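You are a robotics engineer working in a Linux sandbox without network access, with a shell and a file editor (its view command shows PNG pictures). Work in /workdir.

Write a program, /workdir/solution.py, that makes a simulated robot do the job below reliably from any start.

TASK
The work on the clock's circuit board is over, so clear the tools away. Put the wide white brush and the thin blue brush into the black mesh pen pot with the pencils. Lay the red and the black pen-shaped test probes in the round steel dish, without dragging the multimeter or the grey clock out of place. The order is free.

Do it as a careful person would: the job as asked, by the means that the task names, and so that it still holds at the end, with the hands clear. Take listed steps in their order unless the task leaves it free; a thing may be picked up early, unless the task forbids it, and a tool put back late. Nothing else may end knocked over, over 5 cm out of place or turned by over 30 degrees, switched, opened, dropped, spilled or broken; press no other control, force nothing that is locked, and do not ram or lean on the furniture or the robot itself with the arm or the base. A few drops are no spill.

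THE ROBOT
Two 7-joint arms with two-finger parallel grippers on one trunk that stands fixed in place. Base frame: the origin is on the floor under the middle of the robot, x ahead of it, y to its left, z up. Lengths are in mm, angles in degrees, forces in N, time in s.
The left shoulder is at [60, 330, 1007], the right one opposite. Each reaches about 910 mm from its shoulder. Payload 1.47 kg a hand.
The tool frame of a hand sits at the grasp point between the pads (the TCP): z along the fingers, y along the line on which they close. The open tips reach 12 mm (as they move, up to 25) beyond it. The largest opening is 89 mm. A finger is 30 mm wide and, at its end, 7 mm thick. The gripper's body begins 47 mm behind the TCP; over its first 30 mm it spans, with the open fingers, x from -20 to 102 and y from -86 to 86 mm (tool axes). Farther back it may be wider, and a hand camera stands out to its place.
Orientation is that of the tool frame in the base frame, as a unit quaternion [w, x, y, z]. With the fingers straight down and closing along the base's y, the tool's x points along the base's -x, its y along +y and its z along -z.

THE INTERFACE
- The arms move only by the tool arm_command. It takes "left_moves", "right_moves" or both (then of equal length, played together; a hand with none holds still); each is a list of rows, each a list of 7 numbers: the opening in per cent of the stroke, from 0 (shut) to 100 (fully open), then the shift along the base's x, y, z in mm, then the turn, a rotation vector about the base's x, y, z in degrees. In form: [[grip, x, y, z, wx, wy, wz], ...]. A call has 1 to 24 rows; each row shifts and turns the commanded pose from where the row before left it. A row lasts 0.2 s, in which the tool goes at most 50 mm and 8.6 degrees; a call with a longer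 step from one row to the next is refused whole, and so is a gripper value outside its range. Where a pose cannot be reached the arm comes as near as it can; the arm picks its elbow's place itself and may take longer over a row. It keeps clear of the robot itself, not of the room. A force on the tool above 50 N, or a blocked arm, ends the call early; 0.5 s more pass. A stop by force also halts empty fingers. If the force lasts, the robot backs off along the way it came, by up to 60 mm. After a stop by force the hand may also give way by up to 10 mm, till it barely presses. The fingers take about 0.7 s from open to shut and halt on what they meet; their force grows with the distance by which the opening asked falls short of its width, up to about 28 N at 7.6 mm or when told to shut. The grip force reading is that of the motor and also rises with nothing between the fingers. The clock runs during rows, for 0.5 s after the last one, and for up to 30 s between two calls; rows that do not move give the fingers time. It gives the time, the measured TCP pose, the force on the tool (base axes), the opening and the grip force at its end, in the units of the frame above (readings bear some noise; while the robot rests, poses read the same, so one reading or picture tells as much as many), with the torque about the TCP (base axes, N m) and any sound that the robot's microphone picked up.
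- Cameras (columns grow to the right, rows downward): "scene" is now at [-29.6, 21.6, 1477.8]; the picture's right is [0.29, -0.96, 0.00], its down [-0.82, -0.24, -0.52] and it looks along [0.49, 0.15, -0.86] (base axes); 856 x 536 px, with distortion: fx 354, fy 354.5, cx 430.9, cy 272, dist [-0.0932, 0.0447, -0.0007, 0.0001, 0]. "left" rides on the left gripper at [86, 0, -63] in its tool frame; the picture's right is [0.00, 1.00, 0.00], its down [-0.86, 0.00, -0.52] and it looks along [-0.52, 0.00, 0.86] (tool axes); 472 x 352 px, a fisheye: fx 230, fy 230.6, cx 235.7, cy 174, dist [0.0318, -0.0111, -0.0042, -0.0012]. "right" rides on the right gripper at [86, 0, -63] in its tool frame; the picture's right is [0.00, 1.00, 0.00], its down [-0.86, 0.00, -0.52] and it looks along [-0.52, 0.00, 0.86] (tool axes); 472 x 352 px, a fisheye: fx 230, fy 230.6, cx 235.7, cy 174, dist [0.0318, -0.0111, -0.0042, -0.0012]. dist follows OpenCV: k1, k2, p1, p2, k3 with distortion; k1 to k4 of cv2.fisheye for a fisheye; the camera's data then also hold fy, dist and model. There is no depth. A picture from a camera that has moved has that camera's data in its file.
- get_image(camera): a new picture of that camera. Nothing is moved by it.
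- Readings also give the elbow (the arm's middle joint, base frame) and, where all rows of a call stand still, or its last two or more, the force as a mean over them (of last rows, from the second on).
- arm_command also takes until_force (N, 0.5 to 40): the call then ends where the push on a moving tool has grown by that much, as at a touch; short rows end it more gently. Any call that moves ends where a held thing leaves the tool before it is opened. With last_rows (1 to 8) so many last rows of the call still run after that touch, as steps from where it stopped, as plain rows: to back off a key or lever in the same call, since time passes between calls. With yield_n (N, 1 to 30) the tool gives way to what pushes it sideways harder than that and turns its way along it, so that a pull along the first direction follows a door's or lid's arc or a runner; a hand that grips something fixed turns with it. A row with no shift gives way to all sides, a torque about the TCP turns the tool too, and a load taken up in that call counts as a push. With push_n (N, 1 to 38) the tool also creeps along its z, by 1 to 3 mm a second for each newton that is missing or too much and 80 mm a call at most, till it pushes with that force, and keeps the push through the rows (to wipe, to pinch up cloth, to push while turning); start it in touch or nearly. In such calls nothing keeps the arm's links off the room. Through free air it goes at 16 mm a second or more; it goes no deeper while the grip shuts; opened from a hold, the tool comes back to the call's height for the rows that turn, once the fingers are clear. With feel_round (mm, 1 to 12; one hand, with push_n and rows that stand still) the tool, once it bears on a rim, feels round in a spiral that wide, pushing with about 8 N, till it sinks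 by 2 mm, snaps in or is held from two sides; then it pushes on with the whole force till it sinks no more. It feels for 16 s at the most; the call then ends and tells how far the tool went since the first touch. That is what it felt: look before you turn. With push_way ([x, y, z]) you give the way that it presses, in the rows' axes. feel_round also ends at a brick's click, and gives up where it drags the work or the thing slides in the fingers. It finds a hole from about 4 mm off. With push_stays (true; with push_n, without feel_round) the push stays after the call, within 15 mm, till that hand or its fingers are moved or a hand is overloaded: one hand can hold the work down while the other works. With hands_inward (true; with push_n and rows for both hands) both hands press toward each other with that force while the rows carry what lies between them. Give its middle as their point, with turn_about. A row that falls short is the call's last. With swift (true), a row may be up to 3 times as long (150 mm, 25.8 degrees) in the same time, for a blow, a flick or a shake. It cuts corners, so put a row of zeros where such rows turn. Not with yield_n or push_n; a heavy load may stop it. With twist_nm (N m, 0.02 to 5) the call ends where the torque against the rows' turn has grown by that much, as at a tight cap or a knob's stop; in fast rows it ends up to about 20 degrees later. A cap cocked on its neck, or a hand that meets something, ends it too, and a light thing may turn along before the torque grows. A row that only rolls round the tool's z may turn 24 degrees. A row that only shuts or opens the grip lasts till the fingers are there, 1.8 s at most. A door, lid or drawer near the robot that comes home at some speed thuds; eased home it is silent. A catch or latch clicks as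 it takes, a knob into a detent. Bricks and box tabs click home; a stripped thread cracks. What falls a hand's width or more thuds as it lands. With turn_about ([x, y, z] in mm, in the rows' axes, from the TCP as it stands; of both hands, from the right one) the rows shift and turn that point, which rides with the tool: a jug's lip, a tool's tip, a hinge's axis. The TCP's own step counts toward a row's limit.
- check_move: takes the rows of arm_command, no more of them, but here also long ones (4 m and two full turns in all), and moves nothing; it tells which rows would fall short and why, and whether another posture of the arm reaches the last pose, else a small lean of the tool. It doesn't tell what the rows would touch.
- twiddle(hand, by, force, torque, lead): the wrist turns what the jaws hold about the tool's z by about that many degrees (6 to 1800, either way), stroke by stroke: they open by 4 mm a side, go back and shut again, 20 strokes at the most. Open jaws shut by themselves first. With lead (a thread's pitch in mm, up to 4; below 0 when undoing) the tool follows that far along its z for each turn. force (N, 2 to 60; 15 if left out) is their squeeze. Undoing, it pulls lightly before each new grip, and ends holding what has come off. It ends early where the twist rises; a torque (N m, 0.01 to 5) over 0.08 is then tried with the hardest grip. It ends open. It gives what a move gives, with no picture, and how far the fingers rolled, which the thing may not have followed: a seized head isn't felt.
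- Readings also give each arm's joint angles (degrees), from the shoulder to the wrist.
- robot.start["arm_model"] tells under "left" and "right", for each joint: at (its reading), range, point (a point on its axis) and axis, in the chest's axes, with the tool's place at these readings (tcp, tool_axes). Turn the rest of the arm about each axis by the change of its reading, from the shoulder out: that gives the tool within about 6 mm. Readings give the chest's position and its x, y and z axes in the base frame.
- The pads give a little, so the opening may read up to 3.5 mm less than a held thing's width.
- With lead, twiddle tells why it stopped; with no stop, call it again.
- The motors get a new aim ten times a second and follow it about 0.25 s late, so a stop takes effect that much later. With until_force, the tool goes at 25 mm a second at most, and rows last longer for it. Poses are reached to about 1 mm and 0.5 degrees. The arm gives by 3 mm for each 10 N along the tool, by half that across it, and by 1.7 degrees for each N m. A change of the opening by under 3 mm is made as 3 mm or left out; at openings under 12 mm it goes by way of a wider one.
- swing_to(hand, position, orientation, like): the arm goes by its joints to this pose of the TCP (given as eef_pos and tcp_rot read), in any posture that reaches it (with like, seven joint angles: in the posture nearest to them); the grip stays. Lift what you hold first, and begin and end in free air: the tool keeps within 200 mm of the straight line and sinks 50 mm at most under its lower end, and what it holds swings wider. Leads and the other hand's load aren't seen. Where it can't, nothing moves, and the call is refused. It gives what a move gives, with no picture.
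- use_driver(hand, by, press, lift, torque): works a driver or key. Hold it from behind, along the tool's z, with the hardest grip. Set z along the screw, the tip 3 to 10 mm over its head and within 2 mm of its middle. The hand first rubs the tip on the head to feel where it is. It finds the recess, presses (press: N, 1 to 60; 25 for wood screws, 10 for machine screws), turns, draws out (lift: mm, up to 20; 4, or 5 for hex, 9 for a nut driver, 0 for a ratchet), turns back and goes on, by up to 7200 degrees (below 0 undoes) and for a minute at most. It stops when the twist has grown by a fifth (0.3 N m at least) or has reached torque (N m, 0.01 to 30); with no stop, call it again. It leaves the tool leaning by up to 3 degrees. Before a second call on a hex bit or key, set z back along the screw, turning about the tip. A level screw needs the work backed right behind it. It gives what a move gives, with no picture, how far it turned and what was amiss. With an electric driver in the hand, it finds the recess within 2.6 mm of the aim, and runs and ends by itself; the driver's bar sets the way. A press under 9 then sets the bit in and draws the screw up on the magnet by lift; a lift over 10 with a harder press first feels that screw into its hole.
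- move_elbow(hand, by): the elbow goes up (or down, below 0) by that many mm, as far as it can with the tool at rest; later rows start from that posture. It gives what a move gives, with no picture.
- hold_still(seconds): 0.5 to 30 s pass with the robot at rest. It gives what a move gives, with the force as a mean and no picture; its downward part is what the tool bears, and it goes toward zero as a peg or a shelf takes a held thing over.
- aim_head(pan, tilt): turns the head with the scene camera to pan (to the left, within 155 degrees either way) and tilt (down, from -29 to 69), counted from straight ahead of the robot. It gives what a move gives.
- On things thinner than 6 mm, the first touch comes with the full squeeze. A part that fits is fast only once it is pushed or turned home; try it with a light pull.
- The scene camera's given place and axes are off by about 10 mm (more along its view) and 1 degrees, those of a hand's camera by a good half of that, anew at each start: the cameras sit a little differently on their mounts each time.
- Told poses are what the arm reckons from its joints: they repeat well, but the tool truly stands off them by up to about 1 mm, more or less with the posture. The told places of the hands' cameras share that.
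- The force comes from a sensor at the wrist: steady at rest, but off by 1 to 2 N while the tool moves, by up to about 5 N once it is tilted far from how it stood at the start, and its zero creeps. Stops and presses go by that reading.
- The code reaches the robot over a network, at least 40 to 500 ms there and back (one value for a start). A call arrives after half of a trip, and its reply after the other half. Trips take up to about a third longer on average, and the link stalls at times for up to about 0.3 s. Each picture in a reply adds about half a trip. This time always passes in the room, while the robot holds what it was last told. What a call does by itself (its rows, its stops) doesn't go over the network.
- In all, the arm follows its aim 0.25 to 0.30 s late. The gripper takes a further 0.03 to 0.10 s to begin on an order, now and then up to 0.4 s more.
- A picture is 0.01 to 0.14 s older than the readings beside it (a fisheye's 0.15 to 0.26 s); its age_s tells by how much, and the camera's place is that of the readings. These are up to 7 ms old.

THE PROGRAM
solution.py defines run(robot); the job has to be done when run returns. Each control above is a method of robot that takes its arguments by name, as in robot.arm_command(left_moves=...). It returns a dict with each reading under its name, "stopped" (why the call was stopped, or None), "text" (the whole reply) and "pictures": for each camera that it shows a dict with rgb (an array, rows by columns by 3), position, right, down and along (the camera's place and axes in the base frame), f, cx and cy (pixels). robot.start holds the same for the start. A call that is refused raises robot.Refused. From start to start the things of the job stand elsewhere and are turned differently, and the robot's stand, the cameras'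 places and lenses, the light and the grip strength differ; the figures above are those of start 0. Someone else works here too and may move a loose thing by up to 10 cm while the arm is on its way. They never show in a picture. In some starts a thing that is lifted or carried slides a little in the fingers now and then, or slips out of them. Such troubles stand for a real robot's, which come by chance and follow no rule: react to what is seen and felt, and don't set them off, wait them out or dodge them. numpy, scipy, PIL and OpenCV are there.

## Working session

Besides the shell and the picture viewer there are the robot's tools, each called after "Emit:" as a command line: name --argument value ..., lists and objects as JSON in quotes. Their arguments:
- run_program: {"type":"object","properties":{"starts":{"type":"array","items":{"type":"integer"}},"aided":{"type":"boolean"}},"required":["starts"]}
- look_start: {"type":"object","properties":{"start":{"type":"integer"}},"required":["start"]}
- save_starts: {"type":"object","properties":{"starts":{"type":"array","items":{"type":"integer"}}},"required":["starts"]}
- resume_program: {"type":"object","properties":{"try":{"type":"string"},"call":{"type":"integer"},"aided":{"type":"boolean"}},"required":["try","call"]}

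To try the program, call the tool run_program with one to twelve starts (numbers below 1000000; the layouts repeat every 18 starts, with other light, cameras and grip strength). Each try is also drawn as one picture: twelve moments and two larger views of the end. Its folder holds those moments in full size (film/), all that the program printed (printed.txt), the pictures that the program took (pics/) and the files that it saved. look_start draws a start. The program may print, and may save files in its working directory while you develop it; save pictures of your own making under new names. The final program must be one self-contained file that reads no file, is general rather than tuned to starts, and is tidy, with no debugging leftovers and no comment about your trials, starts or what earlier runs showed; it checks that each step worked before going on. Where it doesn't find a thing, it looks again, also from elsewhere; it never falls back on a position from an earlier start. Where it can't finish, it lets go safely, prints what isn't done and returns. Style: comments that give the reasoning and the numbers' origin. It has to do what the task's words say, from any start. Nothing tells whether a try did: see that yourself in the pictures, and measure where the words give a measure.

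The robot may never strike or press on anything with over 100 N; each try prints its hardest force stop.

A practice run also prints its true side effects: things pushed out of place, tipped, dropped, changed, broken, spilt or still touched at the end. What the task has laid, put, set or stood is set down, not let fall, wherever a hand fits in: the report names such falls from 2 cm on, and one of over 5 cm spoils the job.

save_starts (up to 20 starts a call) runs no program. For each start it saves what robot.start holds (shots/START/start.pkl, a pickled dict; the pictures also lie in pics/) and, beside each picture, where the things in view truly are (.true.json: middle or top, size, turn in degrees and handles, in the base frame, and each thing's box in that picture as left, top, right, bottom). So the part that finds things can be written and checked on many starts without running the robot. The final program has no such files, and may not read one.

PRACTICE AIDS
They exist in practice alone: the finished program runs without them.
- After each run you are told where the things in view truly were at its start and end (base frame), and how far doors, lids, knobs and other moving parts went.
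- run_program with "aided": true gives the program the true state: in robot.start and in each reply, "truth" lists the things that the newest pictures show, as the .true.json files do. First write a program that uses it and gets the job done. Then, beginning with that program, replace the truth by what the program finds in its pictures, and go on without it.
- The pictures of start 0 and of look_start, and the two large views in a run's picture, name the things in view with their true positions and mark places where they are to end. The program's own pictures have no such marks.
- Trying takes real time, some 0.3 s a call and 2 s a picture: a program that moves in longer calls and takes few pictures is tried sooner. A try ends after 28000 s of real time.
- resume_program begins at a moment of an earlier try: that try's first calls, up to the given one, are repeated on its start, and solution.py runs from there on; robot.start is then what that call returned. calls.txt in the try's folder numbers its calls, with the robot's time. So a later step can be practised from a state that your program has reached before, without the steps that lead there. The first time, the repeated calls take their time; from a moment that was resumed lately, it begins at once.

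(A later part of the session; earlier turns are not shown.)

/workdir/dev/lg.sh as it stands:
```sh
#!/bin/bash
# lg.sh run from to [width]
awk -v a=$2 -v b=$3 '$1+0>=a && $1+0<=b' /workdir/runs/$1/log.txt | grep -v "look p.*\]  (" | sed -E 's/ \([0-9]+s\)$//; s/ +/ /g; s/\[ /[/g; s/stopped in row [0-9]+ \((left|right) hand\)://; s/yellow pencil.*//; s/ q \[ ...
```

```bash
cd /workdir; cat src/g_job.py
```

```text
# ---------------------------------------------------------------------------------- the job

# The first look over the desk: (camera's place, heading, tilt of the hand). The hand turns a lot
# between the views, which is what lets the camera's mount be told from the mat's height.
SURVEY = {"right": [((500, -60, 1090), -40, 10), ((600, -110, 1070), -100, 28), ((720, -130, 1070), -170, 31),
                    ((660, 40, 1040), -150, 22), ((540, -70, 1070), -200, 20), ((580, -300, 1060), -270, -4)],
          "left": [((510, 330, 1080), 40, 10), ((620, 460, 1030), 110, 25), ((760, 480, 1020), 190, 31),
                   ((700, 280, 1020), 170, 25), ((560, 260, 1030), 100, 20), ((620, 540, 1040), 265, -4)]}
SURVEYED = {"right": (-350, 250), "left": (50, 680)}
REST = {"right": ((450, -340, 1150), -180, 10), "left": ((450, 400, 1150), 180, 10)}
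ROUGH_FLOOR = 750.0     # a desk's usual height; the calibration starts from it


class Job:
    def __init__(self, robot):
        self.arms = {side: Arm(robot, side) for side in ("right", "left")}
        self.desk = Desk(ROUGH_FLOOR)
        self.planners = {side: Planner(arm, self.other(arm), self.desk) for side, arm in self.arms.items()}
        self.recent = None      # (spot, views) of the last look round, till something is handled
        self.origin = None      # where the tool in the hand lay, as a goal for putting it back
        self.watching = False   # whether the idle hand's camera is on the pot
        self.done = set()       # the tools that have been seen in their places

    def other(self, arm):
        return self.arms["left" if arm.side == "right" else "right"]

    # ------------------------------------------------------------------ moving

    def posture(self, arm, camera, bearing, tilt):
        tool = turn(UP, bearing) @ turn(np.array([0, 1.0, 0]), tilt) @ np.diag([-1.0, 1, -1])
        return arm.chain.inverse((camera - tool @ CAMERA_AT)[None], tool[None])[0][0]

    def go(self, arm, joints):
        """Take the empty hand to a posture."""
        if np.abs(joints - arm.joints).max() < 2:
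            return
        way = self.planners[arm.side].route(arm.joints, joints, arm.gap)
        if way is None:
            arm.withdraw(60)
            way = self.planners[arm.side].route(arm.joints, joints, arm.gap)
        if way is None:
            raise Setback(f"no clear way for the {arm.side} arm")
        arched = np.abs(way - np.linspace(way[0], way[-1], len(way))).max() > 1
        stops = sorted({len(way) // 5, len(way) * 4 // 5, len(way) - 1}) if arched else [len(way) - 1]
        for last, stop in zip([0] + stops, stops):
            if stop > last and not arm.swing(way[stop]):
                arm.follow(list(zip(*arm.chain.forward(way[last + 1:stop + 1])[:2])), 40, 8)

    def carry(self, arm, way):
        """Take the hand with its load gently along a way."""
        poses = list(zip(*arm.chain.forward(way[1:])[:2]))
        if arm.can_follow(poses):
            arm.follow(poses, 30, 6)
        elif not all(arm.swing(joints) for joints in way[::-5][::-1]):
            raise Setback("the robot refused the way")

    def rest(self, arm):
        self.go(arm, self.posture(arm, *REST[arm.side]))

    def take_turn(self, arm):
        """Only one arm works at a time."""
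        self.rest(self.other(arm))
        return self.planners[arm.side]

    # ------------------------------------------------------------------ looking

    def learn_colours(self, arm, views, floor):
        arm.palette = Palette(views, grid(np.arange(490, 800, 3), np.arange(-260, 580, 3), floor).reshape(-1, 3))
        for view in views:
            view.classify(arm.palette)

    def calibrate_camera(self, arm):
        """Look over the arm's half of the desk, twice if need be; returns the views and the mat's height."""
        views, cells = [], (np.arange(380.0, 920), np.arange(*SURVEYED[arm.side], 1.0))
        arm.jaws(89)
        for offset in ((0, 0, 0), (-35, 20, 15)):
            for camera, bearing, tilt in SURVEY[arm.side]:
                if arm.swing(self.posture(arm, np.add(camera, offset), bearing, tilt)):
                    views.append(arm.look())
            self.learn_colours(arm, views, ROUGH_FLOOR)
            arm.mount, floor, error = calibrate(views, *cells, ROUGH_FLOOR)
            if error < 1.2:
                break
        arm.swing(self.posture(arm, *REST[arm.side]))
        if error > 3:
            raise Setback(f"the {arm.side} camera's views of the desk do not agree")
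        self.learn_colours(arm, views, floor)
        return views, floor

    def survey(self):
        """Calibrate both cameras, map the desk and note where everything is."""
        desk, views, floors = self.desk, {}, {}
        for side, arm in self.arms.items():
            views[side], floors[side] = self.calibrate_camera(arm)
        if abs(floors["left"] - floors["right"]) > 6:
            raise Setback("the two cameras do not agree on the desk's height")
        desk.floor = (floors["left"] + floors["right"]) / 2
        for side, ys in (("right", desk.ys[desk.ys < 170]), ("left", desk.ys[desk.ys >= 170])):
            desk.map_clutter(views[side], desk.xs, ys)
        desk.find_edges()
        for shape, handling in HANDLING.items():
            low, high = SURVEYED[handling.side]
            middle = np.array([desk.front + 200, (low + high) / 2])
            self.find_home(handling.home, views[handling.side], middle, 300)
            self.find_stick(shape, views[handling.side], middle, 300)

    def find_home(self, home, views, spot, reach):
        """Look for the pot or the dish within reach of a spot; tells whether it is there."""
        desk = self.desk
        score, place = (find_pot if home == "pot" else find_dish)(views, desk.floor, *desk.window(spot, reach, 6))
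        if score < (0.25 if home == "pot" else 0.35):
            return False
        setattr(desk, home, place)
        desk.field = None
        if home == "dish":
            for view in views:
                view.mark_dish(place)
        elif len(views) > 1:
            for pencil in PENCILS:
                stick = find_standing(pencil, views, place)
                if stick.score > pencil.least:
                    desk.sticks[pencil] = stick
        return True

    def find_stick(self, shape, views, spot, reach, last=None):
        """Look for a tool within reach of a spot, in and on its container, and where it last was."""
        desk, home = self.desk, HANDLING[shape].home
        found = [find_lying(shape, views, desk.mat, desk.bears, *desk.window(spot, reach))]
        if home == "pot" and desk.pot is not None:
            raised = find_raised(shape, views, desk.mat, desk.pot)
            touching = norm(raised.line()[:, :2] - desk.pot[:2]).min() < POT_RADIUS + 15
            found += [find_standing(shape, views, desk.pot)] + [raised] * int(touching)
        if home == "dish" and desk.dish is not None:
            inside = [find_lying(shape, views, desk.bowl, desk.bears, *desk.window(desk.dish, DISH_FLOOR_RADIUS))]
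            if last and desk.over_dish(last.centre):
                inside.append(find_rolled(last, views, desk.bowl, desk.bears))
            found = ([stick for stick in found if not desk.over_dish(stick.centre)]
                     + [stick for stick in inside if desk.over_dish(stick.centre)])
        # Mesh and pencils hide much of what is in the pot, and steel gives less contrast than the mat.
        found = [stick for stick in found if stick.score > shape.least * (0.6 if self.is_home(stick) else 1)]
        if not found:
            return None
        desk.sticks[shape] = max(found, key=lambda stick: stick.score * (1.25 if self.is_home(stick) else 1))
        return desk.sticks[shape]

    def look_round(self, spot):
        """Three views of a spot from different sides. The containers near it are found anew."""
        if self.recent and norm(self.recent[0] - spot[:2]) < 60:
            return self.recent[1]
        desk, arm = self.desk, self.arms["left" if spot[1] > self.desk.right + 480 else "right"]
        planner, views = self.take_turn(arm), []
        target = np.r_[spot[:2], desk.floor + 25]
        inward = unit((arm.chain.points[0] - target) * [1, 1, 0])
        for bearing in (105, 0, -105):
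            places = [target + turn(UP, bearing) @ inward * radius + inward * pull + UP * height
                      for radius, pull, height in ((110, 0, 250), (120, 0, 300), (110, 60, 270), (120, 40, 350), (70, 120, 320))]
            joints = planner.viewpoint(target, places)
            if joints is not None:
                self.go(arm, joints)
                if arm.gap < 80:
                    arm.jaws(89)
                views.append(arm.look())
        if len(views) < 2:
            raise Setback("no viewpoint within reach")
        for home in ("pot", "dish"):
            place = getattr(desk, home)
            if place is not None and norm(place[:2] - spot[:2]) < 220:
                self.find_home(home, views, place, 130)
        self.recent = spot[:2], views
        return views

    def search_spots(self, near):
        """The place where a thing was last seen, then all the mat, the nearest parts first."""
        desk = self.desk
        spots = [np.array([desk.front + 190, y]) for y in np.linspace(desk.right + 130, desk.left - 130, 4)]
        return spots if near is None else [near[:2]] + sorted(spots, key=lambda spot: norm(spot - near[:2]))

    def locate(self, shape):
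        """A fresh, close view of a tool, and of the clutter round it."""
        last = self.desk.sticks.pop(shape, None)
        for spot in self.search_spots(last and last.centre):
            views = self.look_round(spot)
            stick = self.find_stick(shape, views, spot, 250, last)
            if stick and norm(stick.centre[:2] - self.recent[0]) > 90:
                views = self.look_round(stick.centre)
                stick = self.find_stick(shape, views, stick.centre, 150, last)
            if stick:
                self.desk.map_clutter(views, *self.desk.window(stick.centre, 170), without=stick)
                return stick
        self.desk.sticks.pop(shape, None)
        return None

    def locate_home(self, home):
        for spot in self.search_spots(getattr(self.desk, home)):
            if self.find_home(home, self.look_round(spot), spot, 200):
                return
        raise Setback(f"the {home} was not found")

    def is_home(self, stick):
        desk, (foot, top) = self.desk, sorted(stick.line()[[0, -1]], key=lambda end: end[2])
        if HANDLING[stick.shape].home == "dish":
            return (desk.dish is not None and norm(stick.centre[:2] - desk.dish[:2]) < 42
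                    and stick.centre[2] < desk.floor + DISH_HEIGHT - 6)
        if desk.pot is None or top[2] < desk.floor + POT_HEIGHT + 15:
            return False
        at_rim = foot + (top - foot) * (desk.floor + POT_HEIGHT - foot[2]) / (top[2] - foot[2])
        return foot[2] < desk.floor + 30 and max(norm(foot[:2] - desk.pot[:2]), norm(at_rim[:2] - desk.pot[:2])) < POT_RADIUS + 2

    def watch(self, arm):
        """Up to two views by the idle hand of the pot and of the brush that hangs above it."""
        watcher, pot = self.other(arm), self.desk.pot
        views, taken = [], []
        watcher.jaws(89)
        # A brush swivels about the line on which the fingers close, so that is the best line of sight.
        for bearing in sorted(np.arange(30.0, 181, 15), key=lambda bearing: -abs(heading(bearing) @ arm.tool[:, 1])):
            if len(views) < 2 and heading(bearing) @ arm.tool[:, 2] > -0.6 and all(abs(bearing - b) > 35 for b in taken):
                places = [pot + heading(bearing) * out + UP * height for out, height in ((240, 350), (280, 390), (210, 450))]
                joints = self.planners[watcher.side].viewpoint(pot + UP * 120, places)
                if joints is not None:
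                    self.go(watcher, joints)
                    views.append(watcher.look())
                    taken.append(bearing)
        return views

    def see_in_hand(self, arm, views):
        """Measure how the stick sits between the pads, where it can only have swivelled and slid."""
        stick, pads = arm.held_stick(), arm.position + 18 * arm.tool[:, 2]
        shape, directions = stick.shape, [0.4 * arm.tool[:, 1], np.cross(arm.tool[:, 1], stick.axis)]
        angle, slide = np.array(list(product(np.arange(-45.0, 46, 3), np.arange(-30.0, 31, 6)))).T
        swivel = turn(arm.tool[:, 1], angle)
        axes = swivel @ stick.axis
        guess = best_of(shape, views, pads + swivel @ (stick.centre - pads) + slide[:, None] * axes, axes, 1)[0]
        seen = refine(guess, views, directions, 3, slide=False)
        # Along its line the sum of what is seen counts: the mean would gain by hiding the handle's
        # faint end. A slide has to better that sum by 4 % for each centimetre.
        slide = np.arange(-40.0, 41, 2)
        centres = seen.at((pads - seen.centre) @ seen.axis + (stick.centre - pads) @ stick.axis + slide)
        scores, cover = stick_scores(shape, views, centres, np.tile(seen.axis, (len(slide), 1)))
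        best = np.argmax(scores * np.maximum(cover, 0.5 * len(views)) * (1 - 0.004 * np.abs(slide)))
        if scores[best] > 0.4 * shape.least:
            arm.hold(Stick(shape, centres[best], seen.axis))

    # ------------------------------------------------------------------ handling

    def goals(self, planner, stick, home):
        if home == "mat":
            return planner.on_mat(stick)
        if home == "back":
            return [self.origin] + planner.on_mat(stick)
        return planner.in_pot(stick.shape) if home == "pot" else planner.in_dish(stick)

    def choose_grip(self, planner, stick, home, span, shunned):
        """The grip that is best together with the placing that it allows, or None."""
        goals, grips = self.goals(planner, stick, home), []
        # A narrow opening has to be aimed better, so it is only taken where a wide one has no room.
        for spare, cost in ((SPARE, 0), (SPARE / 2, 25)):
            if not grips or grips[0].cost > cost:
                grips += planner.grips(stick, span, HANDLING[stick.shape].width + spare, cost)
                grips = sorted((grip for grip in grips if all(norm(grip.position - p) > 7 for p in shunned)),
                               key=lambda grip: grip.cost)
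        best = None, np.inf
        # The hand can face either way along the stick, which leads to quite different placings.
        for facing in (1, -1):
            for grip in [grip for grip in grips if facing * grip.tool[:, 0] @ stick.axis > 0][:2] if goals else []:
                plan = planner.placing(in_tool(stick, grip.position, grip.tool), goals, grip.above, grip.gap)
                if plan and grip.cost + plan[0].cost < best[1]:
                    best = grip, grip.cost + plan[0].cost
        return best[0]

    def put_away(self, stick, shunned):
        """Take a tool to its container, or first to a better place on the mat if it lies awkwardly."""
        shape, handling = stick.shape, HANDLING[stick.shape]
        if getattr(self.desk, handling.home) is None:
            self.locate_home(handling.home)
            return
        arm, home = self.arms[handling.side], handling.home
        grip = self.choose_grip(self.take_turn(arm), stick, home, handling.span, shunned)
        cost = grip.cost if grip else np.inf
        if cost > 160:
            span = (-0.7 * shape.half_length, 0, handling.span[2])
            for helper in (arm, self.other(arm)):
                aside = self.choose_grip(self.take_turn(helper), stick, "mat", span, shunned)
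                if aside and aside.cost + 130 < cost:
                    arm, home, grip = helper, "mat", aside
                    break
        if grip is None:
            shunned.clear()
            raise Setback(f"no way to take the {shape.name}")
        self.take_turn(arm)
        self.recent = None
        self.pick_up(arm, stick, grip, shunned)
        self.put_down(arm, home)

    def pick_up(self, arm, stick, grip, shunned):
        """Go down round the tool, close the fingers and lift it."""
        shape, handling, desk = stick.shape, HANDLING[stick.shape], self.desk
        relative = frame(stick.axis, UP).T
        offset, tool = relative @ (grip.position - stick.centre), relative @ grip.tool
        arm.jaws(grip.gap)
        self.go(arm, grip.above)
        # Look on the way down, twice: the thing may have been moved since it was found.
        for height in (20, 6):
            stick = self.see_again(arm, stick)
            position = stick.centre + frame(stick.axis, UP) @ offset
            position[2] = grip.position[2]
            arm.follow([(np.r_[position[:2], arm.position[2]], frame(stick.axis, UP) @ tool)])
            if arm.feel(position + UP * height, 3, 5):
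                shunned.append(grip.position)
                raise Setback(f"something is in the way to the {shape.name}")
        # Thin things are only held if the tips reach the ground, so that is felt for.
        low = stick.at((position - stick.centre) @ stick.axis)[2] - desk.ground(position) < 14
        if arm.feel(position - UP * (6 if low else 0), 2, 2):
            if arm.position[2] > position[2] + 6:
                shunned.append(grip.position)
                raise Setback(f"something is in the way to the {shape.name}")
            stick.centre[2] += min(0.0, arm.position[2] - position[2])
            if low:
                arm.press()
        arm.jaws(0)
        if not EMPTY < arm.gap < handling.width + 6:
            arm.jaws(grip.gap)
            shunned.append(grip.position)
            raise Setback(f"the fingers missed the {shape.name}")
        overhang = 0.2 * shortfall(stick.centre[0] - desk.front, 45)
        self.origin = stick.centre, stick.axis, arm.tool[:, 2], grip.approach, overhang
        arm.hold(stick)
        # The pads centre the stick and line it up.
        arm.held.centre[1] = arm.held.axis[1] = 0
        arm.held.axis = unit(arm.held.axis)
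        # A lead may be caught under the meter and would tow it. The leads run to the desk's front
        # edge, so once a probe is above the clutter, it goes toward that edge as it rises.
        slack = np.clip(arm.position[0] - desk.front - 100, 0, 45) if handling.home == "dish" else 0
        lifts = [UP * CLUTTER_HEIGHT] + [grip.approach - [slack, 0, 0]] * (not desk.over_dish(stick.centre))
        arm.follow([(arm.position + lift, arm.tool) for lift in lifts], 15)

    def see_again(self, arm, stick):
        """The stick as the hand that is over it sees it, which is best across its length."""
        view = arm.look()
        if self.desk.over_dish(stick.centre):
            view.mark_dish(self.desk.dish)
        seen = refine(stick, [view], [unit(np.cross(UP, stick.axis))], 2.5)
        if seen.score < max(0.3 * stick.score, 0.7 * stick.shape.least) or seen.apart(stick) > 15:
            raise Setback(f"the {stick.shape.name} is not where it was")
        return Stick(stick.shape, seen.at((stick.centre - seen.centre) @ seen.axis), seen.axis, stick.score)

    def put_down(self, arm, home):
        """Bring what the hand holds above its place, look, lower it by touch, and let go."""
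        shape, gap, shunned = arm.held.shape, arm.gap + SPARE, []
        try:
            for attempt in range(5):
                pose = self.hover(arm, home, gap, shunned)
                # A touch well above the place is a rim or a pencil. If it keeps coming, the tool has
                # turned in the fingers and one end is down already. In the dish, a probe may as well
                # rest on the other one and on the leads.
                if self.lower(arm, pose, home, max((10, 10, 18, 25, 35)[attempt], 18 * (home == "dish"))):
                    break
                shunned.append(pose.position)
                arm.follow([(pose.position + pose.approach, pose.tool)], 15)
            else:
                raise Setback(f"the {shape.name} did not go into its place")
        finally:
            self.desk.sticks[shape] = arm.held_stick() if arm.held else Stick(shape, arm.position, UP)
        arm.jaws(gap)
        # A brush may topple in behind the pads, and a hand that went straight back would tow the pot.
        arm.follow([(arm.position + 48 * unit(pose.approach), arm.tool)], 12)
        arm.withdraw(30)

    def hover(self, arm, home, gap, shunned):
        """Get above the place; each look from there may call for another pose. Returns the last."""
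        planner, looked = self.planners[arm.side], False
        for look_again in (home in ("pot", "dish"),) * 2 + (False,):
            goals = self.goals(planner, arm.held_stick(), home)
            plan = goals and planner.placing(arm.held, goals, arm.joints, gap, shunned, stay=1.0 if looked else 0.0)
            near = plan and (norm(plan[0].position + plan[0].approach - arm.position) < 40
                             and angle_between(plan[0].tool, arm.tool) < 25)
            if near:
                arm.follow([(plan[0].position + plan[0].approach, plan[0].tool)], 15)
            else:
                if looked:      # the watching arm may be in the way
                    self.rest(self.other(arm))
                    plan = goals and planner.placing(arm.held, goals, arm.joints, gap, shunned)
                if not plan:
                    raise Setback(f"no way to put the {arm.held.shape.name} in its place")
                self.carry(arm, plan[1])
            if (looked and near) or not look_again:
                return plan[0]
            self.look_before_placing(arm, home)
            looked = True

    def look_before_placing(self, arm, home):
        """Find the container once more, and see how the tool sits in the fingers."""
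        desk, before = self.desk, getattr(self.desk, home)
        own = arm.look()
        views = self.watch(arm) if home == "pot" else []
        self.watching = bool(views)
        if (views or home == "dish") and not self.find_home(home, views or [own], before, 130):
            raise Setback(f"the {home} is not where it was")
        for shape, stick in desk.sticks.items():
            if shape in HANDLING and HANDLING[shape].home == home and norm(stick.centre[:2] - before[:2]) < 60:
                stick.centre = stick.centre + getattr(desk, home) - before
        if views:
            self.see_in_hand(arm, views + [own])

    def lower(self, arm, pose, home, tolerance):
        """Go down till the tool rests; tells whether that happened where it should."""
        way_down = -unit(pose.approach)
        if not arm.can_follow([(pose.position, pose.tool)]):
            return False
        if not arm.feel(pose.position - 14 * way_down, 2, 4) and not arm.feel(pose.position + 15 * way_down, 1.5, 2):
            return False
        if (pose.position - arm.position) @ way_down > tolerance:
            return False
        if home == "pot" and self.watching:
            # The pot's floor feels just like the mat, so only a look tells that the pot is still there.
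            before = self.desk.pot
            if self.find_home("pot", [self.other(arm).look()], before, 130) and norm(self.desk.pot - before) > 20:
                return False
        return True

    def recover(self):
        """Get both hands empty and clear of the desk."""
        self.recent = None
        for arm in self.arms.values():
            if arm.held:
                try:
                    self.rest(self.other(arm))
                    self.put_down(arm, "back")
                except Setback as setback:
                    print(f"Setback: {setback}.")
            if arm.held:
                arm.feel(np.r_[arm.position[:2], self.desk.floor], 2, 4)
            if arm.grip == 0:       # the fingers may still have hold of a lead
                arm.jaws(arm.gap + SPARE)
            if arm.position[2] < self.desk.floor + 180:
                arm.withdraw(self.desk.floor + 180 - arm.position[2])

    def attempt(self, step, *arguments):
        """Do a step; if it fails, say why and get the hands free."""
        try:
            return step(*arguments)
        except Setback as setback:
            print(f"Setback: {setback}.")
        try:
            self.recover()
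        except Setback as setback:
            print(f"Setback: {setback}.")

    def attend_to(self, shape, shunned):
        """Look where a tool is, and handle it unless it is in its place; tells whether it was seen."""
        stick = self.locate(shape)
        if stick and self.is_home(stick):
            self.done.add(shape)
        elif stick:
            # Whatever shares its container may be disturbed, and is looked at again afterwards.
            self.done -= {other for other in HANDLING if HANDLING[other].home == HANDLING[shape].home}
            self.put_away(stick, shunned)
        return stick is not None

    def work(self):
        """Go on till every tool has been seen in its place, or has had its share of attempts."""
        self.survey()
        shunned, attempts = {shape: [] for shape in HANDLING}, dict.fromkeys(HANDLING, 9)
        while waiting := [shape for shape in HANDLING if shape not in self.done and attempts[shape] > 0]:
            shape = waiting[0]
            seen = self.attempt(self.attend_to, shape, shunned[shape])
            # A search of the whole mat that found nothing is made twice at the most.
            attempts[shape] -= 0 if shape in self.done else 5 if seen is False else 1


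def run(robot):
    job = Job(robot)
    job.attempt(job.work)
    for arm in job.arms.values():
        job.attempt(job.rest, arm)
    for shape, handling in HANDLING.items():
        if shape not in job.done:
            print(f"Not done: the {shape.name} is not in the {handling.home}.")
```

```bash
cd /workdir; cat src/e_desk.py src/f_plan.py
```

```text
# ---------------------------------------------------------------------------------- the desk

def outline_distance(points, centre, outline):
    """The distance from a body of revolution whose wall runs through these (radius, height) pairs."""
    flat = np.stack([norm(points[..., :2] - centre[:2]), points[..., 2] - centre[2]], -1)
    distance = np.inf
    for a, b in zip(np.array(outline[:-1]), np.array(outline[1:])):
        along = np.clip((flat - a) @ (b - a) / ((b - a) @ (b - a)), 0, 1)
        distance = np.minimum(distance, norm(flat - a - along[..., None] * (b - a)))
    return distance


class Desk:
    """What is known of the desk: the mat, the clutter on it, the two containers and the sticks."""

    xs, ys = np.arange(360.0, 940, 2), np.arange(-380.0, 700, 2)    # all that the arms reach of it

    def __init__(self, floor):
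        self.floor = floor
        self.heights = np.full((len(self.xs), len(self.ys)), CLUTTER_HEIGHT)
        self.leads = np.zeros_like(self.heights)
        self.front, self.right, self.left = self.xs[0], self.ys[0], self.ys[-1]
        self.pot = self.dish = self.field = None
        self.sticks = {}

    def window(self, spot, reach, step=2):
        """The grid's coordinates within reach of a spot."""
        return [values[np.abs(values - middle) <= reach][::step // 2] for values, middle in zip((self.xs, self.ys), spot)]

    def map_clutter(self, views, xs, ys, without=None):
        heights = clutter_heights(views, self.floor, xs, ys, without)
        cells = np.ix_(np.isin(self.xs, xs), np.isin(self.ys, ys))
        self.heights[cells] = np.where(np.isnan(heights), self.heights[cells], heights)
        # The edges of broad things are thin dark lines too.
        broad = cv2.morphologyEx(np.uint8(self.heights[cells] > 12), cv2.MORPH_OPEN, np.ones((7, 7)))
        self.leads[cells] = lead_traces(views, self.floor, xs, ys, without) * (1 - cv2.dilate(broad, np.ones((9, 9))))
        self.field = None

    def find_edges(self):
        bare = cv2.morphologyEx(np.uint8(self.heights == 0), cv2.MORPH_OPEN, np.ones((15, 15)))
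        i, j = np.nonzero(bare)
        if len(i) < 10000:
            raise Setback("the mat was not found")
        # The mat's printed border, 10 mm wide, does not count as bare.
        self.front, self.right = self.xs[i.min()] - 10, self.ys[j.min()] - 10
        self.left = self.right + MAT_WIDTH

    def clutter_distance(self, points):
        """The distance from the mapped clutter, negative inside it. Leads are too low to count."""
        if self.field is None:
            heights, cells = self.heights * (self.heights > 12), grid(self.xs, self.ys, 0)
            heights[self.xs < self.front] = 0
            for centre, radius in ((self.pot, POT_RADIUS), (self.dish, DISH_RADIUS)):
                if centre is not None:
                    heights[norm(cells[..., :2] - centre[:2]) < radius + 4] = 0
            solid = heights[..., None] > np.arange(0, CLUTTER_HEIGHT + 40, 4)
            self.field = (distance_transform_edt(~solid, (2, 2, 4)) - distance_transform_edt(solid, (2, 2, 4))).astype("f4")
        index = (points - [self.xs[0], self.ys[0], self.floor + 2]) / [2, 2, 4]
        return map_coordinates(self.field, np.moveaxis(index, -1, 0), order=1, mode="nearest") - 1

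    def things_distance(self, points, ignore=None):
        """The distance from the containers' walls and from all sticks but the one being handled."""
        distance = np.full(points.shape[:-1], 99.0)
        if self.pot is not None:
            wall = outline_distance(points, self.pot, [(POT_RADIUS - 1, 0), (POT_RADIUS - 1, POT_HEIGHT)])
            distance = np.minimum(distance, wall - 2)
        if self.dish is not None:
            wall = outline_distance(points, self.dish, [(DISH_FLOOR_RADIUS, DISH_FLOOR), (DISH_RADIUS - 1, DISH_HEIGHT)])
            distance = np.minimum(distance, wall - 1)
        for shape, stick in self.sticks.items():
            if shape is not ignore:
                distance = np.minimum(distance, stick.distance(points) - shape.half_width)
        return distance

    def room_distance(self, points):
        """Only the mat is mapped; what stands round it is kept clear of as blocks along its edges."""
        far = 1e4
        blocks = [((self.front + 110, -far, -far), (far, self.right - 35, self.floor + 150)),     # jug
                  ((self.front + 230, -far, -far), (far, self.right - 170, far)),                 # computer
                  ((self.front + 460, -far, -far), (far, far, far)),                              # screen, lamp
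                  ((-far, self.left + 85, -far), (far, far, far)),                                # wall
                  ((-far, self.left - 110, -far), (self.front - 20, far, self.floor + 160))]      # bed
        return np.min([norm(points - np.clip(points, low, high)) for low, high in blocks], 0)

    def mat(self, points):
        """The mat's height under the points."""
        return np.full(points.shape[:-1], self.floor)

    def bowl(self, points):
        """How high the points of a thing in the dish must be: over its floor, its wall or its rim."""
        radius = norm(points[..., :2] - self.dish[:2])
        return self.floor + np.interp(radius, [DISH_FLOOR_RADIUS, DISH_RADIUS], [DISH_FLOOR, DISH_HEIGHT])

    def over_dish(self, points):
        return self.dish is not None and norm(points[..., :2] - self.dish[:2]) < DISH_RADIUS

    def ground(self, points):
        """The height of the mat, or of the dish's floor, under the points."""
        return self.mat(points) + DISH_FLOOR * self.over_dish(points)

    def cell(self, cells, points):
        """What a map of the desk holds at the points."""
        index = (points[..., :2] - [self.xs[0], self.ys[0]]) / 2
        return map_coordinates(cells, np.moveaxis(index, -1, 0), order=0, mode="nearest")

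    def bears(self, shape, centres, axes):
        """Which poses are those of a stick at rest: on the desk, and nowhere near afloat."""
        points = centres[..., None, :] + np.linspace(-1, 1, 15)[:, None] * shape.half_length * axes[..., None, :]
        under = self.floor + self.cell(self.heights, points)
        if self.dish is not None:
            under = np.where(self.over_dish(points), self.bowl(points), under)
        return ((centres[..., 0] > self.front - 10) & (centres[..., 2] < self.floor + CLUTTER_HEIGHT + shape.half_height + 2)
                & ((points[..., 2] - under).min(-1) < shape.half_height + 12))


# ---------------------------------------------------------------------------------- planning

@dataclass(frozen=True)
class Handling:
    """How a tool is gripped and where it belongs."""
    side: str           # the arm on its container's side
    home: str
    span: tuple         # where along it the fingers may go for putting it away: from, best, to
    width: float        # what the fingers then read


# A brush is held by its ferrule, so that the fingers end above the pot's rim when its handle
# stands on the floor. A probe is held on the even part of its body, behind the collar.
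HANDLING = {BLACK_PROBE: Handling("left", "dish", (-38, -8, 6), 8.5),
            RED_PROBE: Handling("left", "dish", (-38, -8, 6), 8.5),
            BLUE_BRUSH: Handling("right", "pot", (38, 54, 62), 6.0),
            WHITE_BRUSH: Handling("right", "pot", (40, 45, 50), 26.0)}
PAD_END = 23.2          # beyond the TCP; the pads end 2 mm short of the finger tips
HOVER = 85.0            # the height above a grip from which the hand looks and to which it lifts
SPARE = 13.0            # how much wider than a thing the fingers open round it


@dataclass
class Pose:
    """A planned pose of the tool, reached in a straight line from the posture that lies above it."""
    position: np.ndarray
    tool: np.ndarray
    above: np.ndarray
    approach: np.ndarray        # from the pose to that posture
    gap: float                  # the fingers' opening on that line
    cost: float


def shortfall(clearance, wanted):
    return np.maximum(wanted - clearance, 0) ** 2


class Planner:
    """Chooses postures and ways for one arm."""

    def __init__(self, arm, other, desk):
        self.arm, self.other, self.desk, self.chain = arm, other, desk, arm.chain

    def hand(self, positions, tools, gap):
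        return positions[..., None, :] + hand_points(round(gap)) @ tools.swapaxes(-1, -2)

    def body_clearance(self, joints):
        """Of the arm's links from the desk, the room and the other arm, per posture."""
        links = self.chain.links(joints)
        camera = self.other.position + self.other.tool @ CAMERA_AT
        others = np.vstack([self.other.chain.links(self.other.joints[None])[0], self.other.position, camera])
        position, tool = self.chain.forward(joints)[:2]
        mine = np.concatenate([links, position[:, None], (position + tool @ CAMERA_AT)[:, None]], 1)
        return np.min([(self.desk.room_distance(links) - 55).min(1),
                       (links[..., 2] - 55 - self.desk.floor - CLUTTER_HEIGHT).min(1) + 10,
                       (self.desk.things_distance(links[:, :-7]) - 55).min(1),
                       norm(mine[:, :, None] - others).min((1, 2)) - 130], 0)

    def free_clearance(self, joints, gap, held=None):
        """Of the arm, the hand and what it holds from everything, per posture."""
        positions, tools = self.chain.forward(joints)[:2]
        points = self.hand(positions, tools, gap)[:, ::3]
        if held:
            points = np.concatenate([points, positions[:, None] + held.line(8) @ tools.swapaxes(1, 2)], 1)
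        distance = np.min([self.desk.things_distance(points, held and held.shape), self.desk.room_distance(points),
                           points[..., 2] - self.desk.floor - CLUTTER_HEIGHT], 0)
        return np.minimum(distance.min(1), self.body_clearance(joints))

    def route(self, start, goal, gap, held=None):
        """The lowest way by the joints that is clear, as postures, or None.

        A straight line between the postures is arched by raising the shoulder. Near its ends the
        way need only be as clear as the ends are.
        """
        t = np.linspace(0, 1, max(4, int(np.abs(goal - start).max() / 4) + 2))
        for arch in (0, 4, 9, 16, 25):
            way = start + t[:, None] * (goal - start)
            way[:, 1] -= arch * np.sin(np.pi * t) ** 0.6
            check = np.unique(np.linspace(0, len(t) - 1, 17).astype(int))
            clearance = self.free_clearance(way[check], gap, held)
            wanted = np.minimum(22, np.minimum(clearance[0] - 3 + 70 * t, clearance[-1] - 3 + 70 * (1 - t)))
            if (clearance >= wanted[check]).all():
                return way
        return None

    def travel(self, joints, start=None):
        start = self.arm.joints if start is None else start
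        return np.abs(joints - start) @ [1, 1, 0.5, 0.5, 0.6, 0.6, 0.5]

    def viewpoint(self, target, places):
        """A posture whose camera looks at the target from one of the places, the earlier the better."""
        cases = list(product(range(len(places)), np.arange(0, 360, 20.0)))
        index, bearing = np.array([c[0] for c in cases]), np.array([c[1] for c in cases])
        cameras = np.array(places)[index]
        # The camera looks 31 degrees off the fingers; the target goes 9 degrees nearer to the
        # picture's upper edge, since the fingers fill its lower part.
        sight = unit(target - cameras)
        level = frame(sight, heading(10.0) + 0.3 * UP)
        tools = level @ turn(UP, bearing) @ turn(np.array([0, 1.0, 0]), 22.0)
        joints, sound = self.chain.inverse(cameras - tools @ CAMERA_AT, tools)
        cost = 60 * index + self.travel(joints) * 0.5 + 250 * (1 + tools[:, 2, 2]) + shortfall(self.chain.margin(joints), 15)
        for i in np.argsort(cost):
            if sound[i] and self.free_clearance(joints[i][None], 89)[0] > 25:
                return joints[i]
        return None

    def reachable(self, positions, tools, approaches, rolls=(0,)):
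        """(index, posture above, cost) of the poses for which the whole approach is within reach."""
        found = []
        for roll in rolls:
            low, low_sound = self.chain.inverse(positions, tools, roll=roll)
            high, high_sound = self.chain.inverse(positions + approaches, tools, low)
            cost = 0.1 * (shortfall(np.minimum(self.chain.margin(low), self.chain.margin(high)), 18)
                          + shortfall(np.minimum(low[:, 3], high[:, 3]), 48) + shortfall(high[:, 5], 35))
            sound = low_sound & high_sound & (np.abs(high - low).max(1) < 60) & (low[:, 4] * roll >= 0)
            sound[sound] = np.minimum(self.body_clearance(low[sound]), self.body_clearance(high[sound])) > 0 if sound.any() else []
            found += [(i, high[i], cost[i]) for i in np.flatnonzero(sound)]
        return found

    def grips(self, stick, span, gap, least_cost):
        """Ways to take the stick from above."""
        shape, desk = stick.shape, self.desk
        cases = np.array(list(product(np.arange(span[0], span[2] + 1, 4.0 if span[2] - span[0] < 60 else 10.0),
                                      (1, -1), (0, 4, -4, 8, -8, 14, -14, 22, -22), (0, 4, -4, 8, -8, 14, -14))))
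        along, side, pitch, roll = cases.T
        across = unit(np.cross(UP, stick.axis))
        downward = turn(stick.axis, roll) @ turn(across, pitch) @ np.cross(across, stick.axis)
        tools = frame(downward, side[:, None] * stick.axis)
        # The stick goes 9 mm deep between the pads, or as deep as the ground lets the tips go.
        positions = stick.at(along) - downward * (tip_reach(gap) - 9)
        tips = positions[:, None] + np.array(list(product((-15, 15), (-gap / 2 - 7, gap / 2 + 7), [25]))) @ tools.swapaxes(1, 2)
        positions[:, 2] += np.maximum(0, desk.ground(stick.at(along)) - tips[..., 2].min(1))
        # The length of stick that lies well within the pads decides how firmly it is held.
        inside = (stick.at(along[:, None] + np.arange(-20, 21)) - positions[:, None]) @ tools
        bite = ((np.abs(inside[..., 0]) < 15) & (inside[..., 2] < PAD_END)).sum(1)
        # With a roll, one finger stays off the ground and may pass over what is as thin as the blue brush.
        thin = stick.at(along)[:, 2] - desk.ground(stick.at(along)) < 4.5
        cost = (least_cost + 0.02 * (along - span[1]) ** 2 + 0.04 * pitch ** 2 + np.where(thin, 10, 0.15) * roll ** 2
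                + 0.25 * shortfall(bite, 24))
        # A lead that is gripped along with a probe may tow the meter: this is its length in the jaws' way.
        jaws = grid(np.arange(-17, 18, 2), np.arange(-gap / 2 - 7, gap / 2 + 8, 2), PAD_END).reshape(-1, 3)
        cost += 2 * desk.cell(desk.leads, positions[:, None] + jaws @ tools.swapaxes(1, 2)).sum(1)
        grips, keep = [], np.flatnonzero(bite >= 6)
        for i, above, strain in self.reachable(positions[keep], tools[keep], np.tile(UP * HOVER, (len(keep), 1))):
            grips.append(Pose(positions[keep[i]], tools[keep[i]], above, UP * HOVER, gap, cost[keep[i]] + strain))
        for grip in grips:
            hand = self.hand(grip.position, grip.tool, gap)
            swept = hand + np.arange(0, 4)[:, None, None] * grip.approach / 3
            things = min(desk.things_distance(swept[:, ::2], shape).min(), desk.room_distance(hand[::4]).min())
            body = hand[hand_points(round(gap))[:, 2] < -40]
            clutter = min(desk.clutter_distance(hand).min(), (body[:, 2] - desk.floor).min() - 8)
            # The map also shows clutter where the mat is merely hidden, so that never rules a grip out.
            grip.cost += (4 * shortfall(things, 7) + 1000 * (things < 1) + shortfall(max(clutter, -2), 6)
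                          + 80 * ramp(clutter, -2, -10))
        return [grip for grip in grips if grip.cost < 1000]

    def placing(self, held, goals, start, gap, shunned=(), stay=0.0):
        """The best pose that brings the held stick to one of the goals, and the way there.

        A goal is (middle, axis, the way the fingers should point, approach, cost). With stay, each
        millimetre and degree that the hand has to go from its start costs that much.
        """
        desk = self.desk
        centres, axes, pointing, approaches, costs = [np.array(column) for column in zip(*goals)]
        tools = frame(axes, pointing) @ frame(held.axis, UP).T
        positions = centres - tools @ held.centre
        upright = abs(axes[0, 2]) > 0.7
        rolls = (90, -90) if upright else (0,)      # a level hand needs the forearm rolled, either way
        here, facing = self.chain.forward(start[None])[:2]
        costs = costs + stay * (norm(positions + approaches - here) + angle_between(tools, facing[0]))
        poses = [Pose(positions[i], tools[i], above, approaches[i], gap, costs[i] + strain + 0.1 * self.travel(above, start))
                 for i, above, strain in self.reachable(positions, tools, approaches, rolls)]
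        best, routes = None, 0
        for pose in sorted(poses, key=lambda pose: pose.cost):
            if (best and pose.cost >= best[0].cost) or routes > 25:
                break
            if any(norm(pose.position - place) < 8 for place in shunned):
                continue
            moves = [0 * UP, pose.approach / 6, pose.approach / 3]
            if upright:     # the open hand leaves a standing brush upward, then backward
                moves += [moves[-1] - 25 * pose.tool[:, 2], moves[-1] - 50 * pose.tool[:, 2]]
            hand = self.hand(pose.position + np.array(moves), pose.tool, gap)[:, ::2]
            clearance = min(desk.things_distance(hand, held.shape).min(), desk.room_distance(hand[:, ::2]).min(),
                            desk.clutter_distance(hand[0]).min() + 8, hand[..., 2].min() - desk.floor + 8 * (not upright))
            pose.cost += 0.6 * shortfall(clearance, 16 if upright else 6)
            if (clearance < 2 and upright) or (best and pose.cost >= best[0].cost):
                continue
            routes += 1
            way = self.route(start, pose.above, 25, held)
            if way is not None:
                best = pose, way
        return best

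    def in_dish(self, stick):
        """Goals on the dish's floor, side by side, with the leads leaving toward the desk's front edge.

        The black lead often lies across the red probe and is taken along by it. To spare the meter,
        the red probe gets the side next to it, and a probe that is over the dish is hardly turned.
        """
        goals, desk, shape = [], self.desk, stick.shape
        wanted = unit(stick.axis * [1, 1, 0]) if desk.over_dish(stick.centre) else heading(15.0)
        side = -14 if shape is RED_PROBE else 14
        for bearing, offset in product(np.arange(5, 360, 10.0), (-24, -14, 0, 14, 24)):
            axis, shift = heading(bearing), offset * heading(bearing + 90)
            centre = desk.dish + shift + UP * (DISH_FLOOR + shape.half_height)
            others = [other.distance(Stick(shape, centre, axis).line()).min() for other in desk.sticks.values()
                      if other.shape is not shape]
            cost = 60 * (1 - axis @ wanted) + 0.05 * (shift[1] - side) ** 2 + 0.5 * shortfall(min(others + [99]), 22)
            goals.append((centre, axis, -UP, UP * 60, cost))
        return goals

    def in_pot(self, shape):
        """Goals in the pot, handle down, in the room left by what stands there, leaning to the rim."""
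        desk, radius = self.desk, shape.parts[0][2]
        stands = []
        for bearing, foot_radius, swing in product(np.arange(0, 360, 15.0), (12, 17, 22), (0, -25, 25)):
            foot = desk.pot + foot_radius * heading(bearing) + UP * POT_FLOOR
            rim = desk.pot + (POT_RADIUS - radius - 8) * heading(bearing + swing) + UP * POT_HEIGHT
            axis = unit(rim - foot)
            line = foot + np.arange(0, 2 * shape.half_length, 4)[:, None] * axis
            others = [stick.distance(line).min() - other.parts[0][2] for other, stick in desk.sticks.items()
                      if other is not shape]
            cost = 0.4 * shortfall(min(others + [99]) - radius, 14) + 0.02 * (foot_radius - 17) ** 2
            stands.append((cost, bearing, foot + shape.half_length * axis, axis))
        chosen = []
        for stand in sorted(stands, key=lambda stand: stand[0]):
            if len(chosen) < 10 and all(norm(stand[2] - other[2]) > 7 for other in chosen):
                chosen.append(stand)
        # The approach starts with the foot above the pencils, which end 135 mm over the mat.
        # A hand that points to the right would hide the pot from the other hand's camera.
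        return [(centre, axis, heading(bearing), axis * 145 / axis[2], cost + 0.02 * shortfall(bearing, 0))
                for (cost, _, centre, axis), bearing in product(chosen, np.arange(-50, 131, 10.0))]

    def on_mat(self, stick):
        """Goals on bare mat close by, well within reach, where the hand has room all along the stick."""
        desk, shape = self.desk, stick.shape
        spots = grid(*desk.window(stick.centre, 260, 20), desk.floor + shape.half_height).reshape(-1, 3)
        spots = spots[norm(spots[:, :2] - self.chain.points[0, :2]) < 630]
        goals = []
        for bearing in np.arange(0, 360, 30.0):
            axis, across = heading(bearing), heading(bearing + 90)
            outline = (np.linspace(-1, 1, 25)[:, None, None] * (shape.half_length + 8) * axis
                       + np.linspace(-1, 1, 7)[:, None] * (shape.half_width + 20) * across).reshape(-1, 3)
            points = spots[:, None] + outline
            room, heights = desk.things_distance(points, shape).min(1), desk.cell(desk.heights, points)
            cost = (0.15 * norm(spots - stick.centre) + 15 * (1 - axis @ stick.axis) + 0.05 * shortfall(room, 65)
                    + 300 * (heights > 0).mean(1))
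            bare = (heights.max(1) <= 12) & (room > 10) & (points[..., 0].min(1) > desk.front + 10)
            goals += [(spots[i], axis, -UP, UP * 70, cost[i]) for i in np.flatnonzero(bare)]
        return sorted(goals, key=lambda goal: goal[-1])[:150]
```

```bash
cd /workdir; bash dev/lg.sh 020_start58 480 780 200; cat dev/hooks.py
```

```text
 481 look p056 right cam [619.4 -238.4 1012.6] fine b[381, -442, 7]y65t30 short [587, -147, 822]y93t34 short [578, -123, 822]y93t34
 485 swing True want [31 1 0 119 -22 55 157] right [508.4 -123.9 958.6] gap 88.7 F [0.5, 0.3, 0.6] 
 492 find_home pot True [583.1 -134.8 753.1] sc 0.38 n3 
 492 find_stick None blue brush
 510 find_home pot True [583.4 -134.6 753.1] sc 0.43 n3 
 510 find_stick None blue brush
 527 find_stick None blue brush
 547 find_home dish True [629.9 509.9 753.1] sc 0.66 n3 
 547 find_stick None blue brush
 566 find_home dish True [630.9 510.5 753.1] sc 0.70 n3 
 566 find_stick None blue brush
 586 find_home pot True [583. -134.6 753.1] sc 0.42 n3 
 586 find_stick None blue brush
 603 find_stick None blue brush
 624 find_home dish True [629.9 509.5 753.1] sc 0.70 n3 
 624 find_stick None blue brush
 643 find_home dish True [630.5 510.9 753.1] sc 0.70 n3 
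 643 find_stick None blue brush
 661 find_stick white brush [682.5 156.4 775.7] [-97 15 -21] sc 0.73 home False
 661 choose_grip right pot grip 266 gap 39 s 50 [629.3 162.7 785.5] z [45. 7. -89.] x [88. -17. 44.]
 661 choose_grip right mat NONE
 674 choose_grip left mat NONE
 680 jaws right [377.1 -340. 1073.4] gap 38.8 F [-0.1, 0.8, 0.8] 
 685 seen white brush [679.6 156.2 775.1] [-97 15 -21] sc 0.76 apart 3.0
 687 follow right [628.8 162.9 870.2] gap 38.8 F [0.4, 0.4, 0.6] 
 690 feel to [629.2 162. 805.5] right [629. 161.6 805.6] gap 38.8 F [0.9, 0.5, 0.6] 
 692 seen white brush [682.6 155.5 775.8] [-97 15 -21] sc 0.74 apart 0.5
 693 follow right [628.8 161.5 805.6] gap 38.8 F [0.8, 0.5, 0.9] 
 694 feel to [629.1 161.6 791.5] right [629.9 161.5 792. ] gap 38.8 F [1.0, 0.4, 0.6] 
 696 feel to [629.1 161.6 779.5] right [629.2 161.5 784. ] gap 38.8 F [0.8, 0.9, 1.4]  the force on t
 698 jaws right [629.9 160.4 783.6] gap 26.7 F [0.0, -2.1, 6.9] 
 700 follow right [628.8 161.5 864.2] gap 26.7 F [0.5, 0.4, 0.6] 
 700 pick_up held [43. 0. 31.9] [-97. 0. -25.]
 709 follow right [544.9 -151.1 1040.8] gap 26.4 F [-0.9, 0.7, 0.0] 
 709 carry clear 44 elbow [42.0, -321.9, 1304.1]
 710 look p088 right cam [502.5 -199.9 975.5] flat b[559, -134, 995]y-160t91
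 717 look p089 left cam [410.6 38.4 1104.4] flat b[559, -134, 995]y-157t91
 724 look p090 left cam [584.6 108. 1106.7] flat b[559, -134, 995]y-155t91
 724 find_home pot True [584.1 -133.5 753.1] sc 0.44 n2 
 724 seen white brush [560.8 -133.9 991.2] [-1 -2 100] sc 0.20 apart 3.9
 724 see_in_hand [40.4 -0.8 33.5] [-97. -2. -26.] world white brush [560.7 -133.9 993.1] [-1 -2 100] sc 0.00
 727 follow right [543.4 -148.9 1038.5] gap 26.4 F [-0.8, 0.1, -0.4] 
 735 feel to [545.3 -149.3 907.7] right [546.7 -149.2 906.4] gap 26.4 F [-0.9, 0.3, -0.3] 
 738 feel to [545.6 -149.3 878.7] right [546.6 -149.7 892. ] gap 26.4 F [-0.7, 0.4, 0.2]  the force
 739 look p091 left cam [584.5 108. 1106.7] flat b[561, -134, 846]y162t90
 739 find_home pot True [583.5 -132.2 753.1] sc 0.44 n1 
 739 lower True cost 10 z [62. 74. -25.] x [-14. -21. -97.] off [1.2 -0.4 -1.7] white brush [562.3 -133.7 844.5] [-1 -1 100] sc 0.00
 741 jaws right [546.6 -149.6 892. ] gap 39.1 F [-0.9, 0.3, -0.5] 
 743 follow right [545.3 -149. 939.5] gap 39.1 F [-0.7, 0.4, -0.5] 
 751 swing True want [14 3 0 116 11 52 31] right [555.8 -175.3 963.7] gap 39.1 F [-0.9, 0.9, 0.1] 
 754 look p092 right cam [621.5 -218.6 1011.8] flat b[572, -118, 836]y74t61 short [587, -146, 822]y89t34 short [581, -122, 822]y97t35
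 758 swing True want [9 2 0 118 22 56 -156] right [540. -189.3 959.3] gap 88.7 F [-1.1, 1.1, 0.3] 
 764 find_home pot True [583.4 -134.1 753.1] sc 0.36 n3 
 764 find_stick white brush [571.2 -119.2 835.2] [12 46 88] sc 0.42 home True
 771 PRINT Not done: the blue brush is not in the pot.
 771 END real 1247


# ==== DEV HOOKS
import builtins, pickle, time, traceback
np.set_printoptions(suppress=True, precision=1, linewidth=250)
_S = {'n': 0, 'truth': {}, 't': 0, 'save': True}
def _log(*a):
    with open('log.txt', 'a') as f: builtins.print('%5.0f' % _S['t'], *a, file=f)
def print(*a):
    _log('PRINT', *a); builtins.print('%.0f' % _S['t'], *a)
def _st(s): return 'None' if s is None else f'{s.shape.name} {s.centre} {np.round(s.axis*100).astype(int)} sc {s.score:.2f}'
def _wrap(cls, name, fmt):
    f = getattr(cls, name)
    def g(self, *a, **k):
        t = time.time()
        try: r = f(self, *a, **k)
        except Setback as e:
            _log(name, 'SETBACK', e); raise
        m = fmt(self, r, *a, **k)
        if m is not None: _log(name, m, '(%.0fs)' % (time.time() - t))
        return r
    setattr(cls, name, g)
_note = Arm.note
def _n(self, reply):
    _note(self, reply); _S['t'] = reply.get('t', 0); self.reply = reply
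Arm.note = _n
class _R:
    def __init__(s, r): s.r = r
    def __getattr__(s, k): return getattr(s.r, k)
    def get_image(s, camera):
        r = s.r.get_image(camera=camera); _S['truth'] = r.get('truth') or []; return r
def _look(self, v):
    p = dict(v.picture); p.update(cam=self.side, truth=_S['truth'], mount=self.mount, held=None if not self.held else (self.held.shape.name, self.held.centre, self.held.axis),
                                  state={k: x for k, x in self.reply.items() if k not in ('pictures', 'truth', 'text')})
    pickle.dump(p, open(f"p{_S['n']:03d}_{self.side}.pkl", 'wb')); _S['n'] += 1
    T = [(t['name'][:6], t['centre'], t.get('yaw'), t.get('tilt')) for t in _S['truth'] if any(w in t['name'] for w in ('probe', 'brush', 'pot', 'dish', 'multim', 'pencil'))]
    new = [t for t in T if t not in _S.setdefault('seen', [])]; _S['seen'] += new
    return f"p{_S['n']-1:03d} {self.side} cam {v.position} " + ' '.join(f"{n}{np.int32(c).tolist()}y{y:.0f}t{tl}" for n, c, y, tl in new)
_wrap(Arm, 'look', _look)
_a = lambda s: f"{s.side} {s.position} q {np.int32(s.joints)} gap {s.gap} F {s.reply[s.side+'_contact_force']} {s.stopped or ''} {s.reply.get('sound') or ''}"
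_wrap(Arm, 'follow', lambda s, r, *a, **k: _a(s))
_wrap(Arm, 'feel', lambda s, r, p, *a: f"to {p} " + _a(s)[:130])
_wrap(Arm, 'swing', lambda s, r, q: None if r and np.abs(q - s.joints).max() < 12 else f"{r} want {np.int32(q)} " + _a(s))
_wrap(Arm, 'jaws', lambda s, r, g: _a(s) if g < 80 else None)
_wrap(Arm, 'can_follow', lambda s, r, p: None if r else 'NO')
_wrap(Job, 'find_home', lambda s, r, h, v, *a: f"{h} {r} {getattr(s.desk, h)} sc {_S.get('bp', 0):.2f} n{len(v)} " + (' '.join(_st(s.desk.sticks.get(p)) for p in PENCILS) if h == 'pot' and len(v) > 1 else ''))
_wrap(Job, 'find_stick', lambda s, r, sh, *a: _st(r) + (f' home {s.is_home(r)}' if r else ' ' + sh.name))
_wrap(Job, 'choose_grip', lambda s, r, pl, st, home, *a: f"{pl.arm.side} {home} " + ('NONE' if r is None else f"grip {r.cost:.0f} gap {r.gap:.0f} s {(r.position-st.centre)@st.axis:.0f} {r.position} z {np.round(r.tool[:,2]*100)} x {np.round(r.tool[:,0]*100)} q {np.int32(r.above)}"))
_wrap(Job, 'see_in_hand', lambda s, r, arm, v: f"{arm.held.centre} {np.round(arm.held.axis*100)} world " + _st(arm.held_stick()))
_wrap(Job, 'pick_up', lambda s, r, arm, *a: f"held {arm.held.centre} {np.round(arm.held.axis*100)}")
_wrap(Job, 'lower', lambda s, r, arm, pose, home, *k: f"{r} cost {pose.cost:.0f} z {np.round(pose.tool[:,2]*100)} x {np.round(pose.tool[:,0]*100)} off {arm.position-pose.position} " + _st(arm.held_stick()))
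_wrap(Job, 'survey', lambda s, r: f"floor {s.desk.floor:.1f} edges {s.desk.front} {s.desk.right} {s.desk.left}")
_init = Job.__init__
def _i(self, robot): _init(self, robot); _S['job'] = self
Job.__init__ = _i
def _dump():
    J = _S['job']; d = J.desk
    pickle.dump(dict(desk={k: v for k, v in d.__dict__.items() if k not in ('field', 'sticks')}, sticks={k.name: (v.centre, v.axis) for k, v in d.sticks.items()},
                     arms={h: dict(joints=a.joints, position=a.position, tool=a.tool, gap=a.gap, held=a.held and (a.held.shape.name, a.held.centre, a.held.axis)) for h, a in J.arms.items()}), open('s%04d.pkl' % _S['t'], 'wb'))
def _pre(name):
    f = getattr(Job, name)
    def g(self, *a, **k): _dump(); return f(self, *a, **k)
    setattr(Job, name, g)
for _x in ('put_away', 'hover', 'recover'): _pre(_x)
_wrap(Job, 'carry', lambda s, r, arm, way: 'clear %.0f elbow %s' % (s.planners[arm.side].body_clearance(arm.joints[None])[0], arm.reply[arm.side + '_elbow']))
_bp, _cal, _rf = best_place, calibrate, refine
def best_place(*a):
    r = _bp(*a); _S['bp'] = r[0]; return r
def calibrate(*a):
    r = _cal(*a); _log('calib', np.round(r[0], 2).tolist(), '%.1f %.2f' % r[1:]); return r
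def refine(g, v, d, spread, *a, **k):
    r = _rf(g, v, d, spread, *a, **k)
    if spread == 2.5 or abs(norm(d[0]) - .4) < .01: _log('  seen', _st(r), 'apart %.1f' % r.apart(g))
    return r
_run = run
def run(robot):
    t = time.time()
    try: _run(_R(robot))
    except Exception:
        _log(traceback.format_exc()); raise
    _log('END real %.0f' % (time.time() - t))
```

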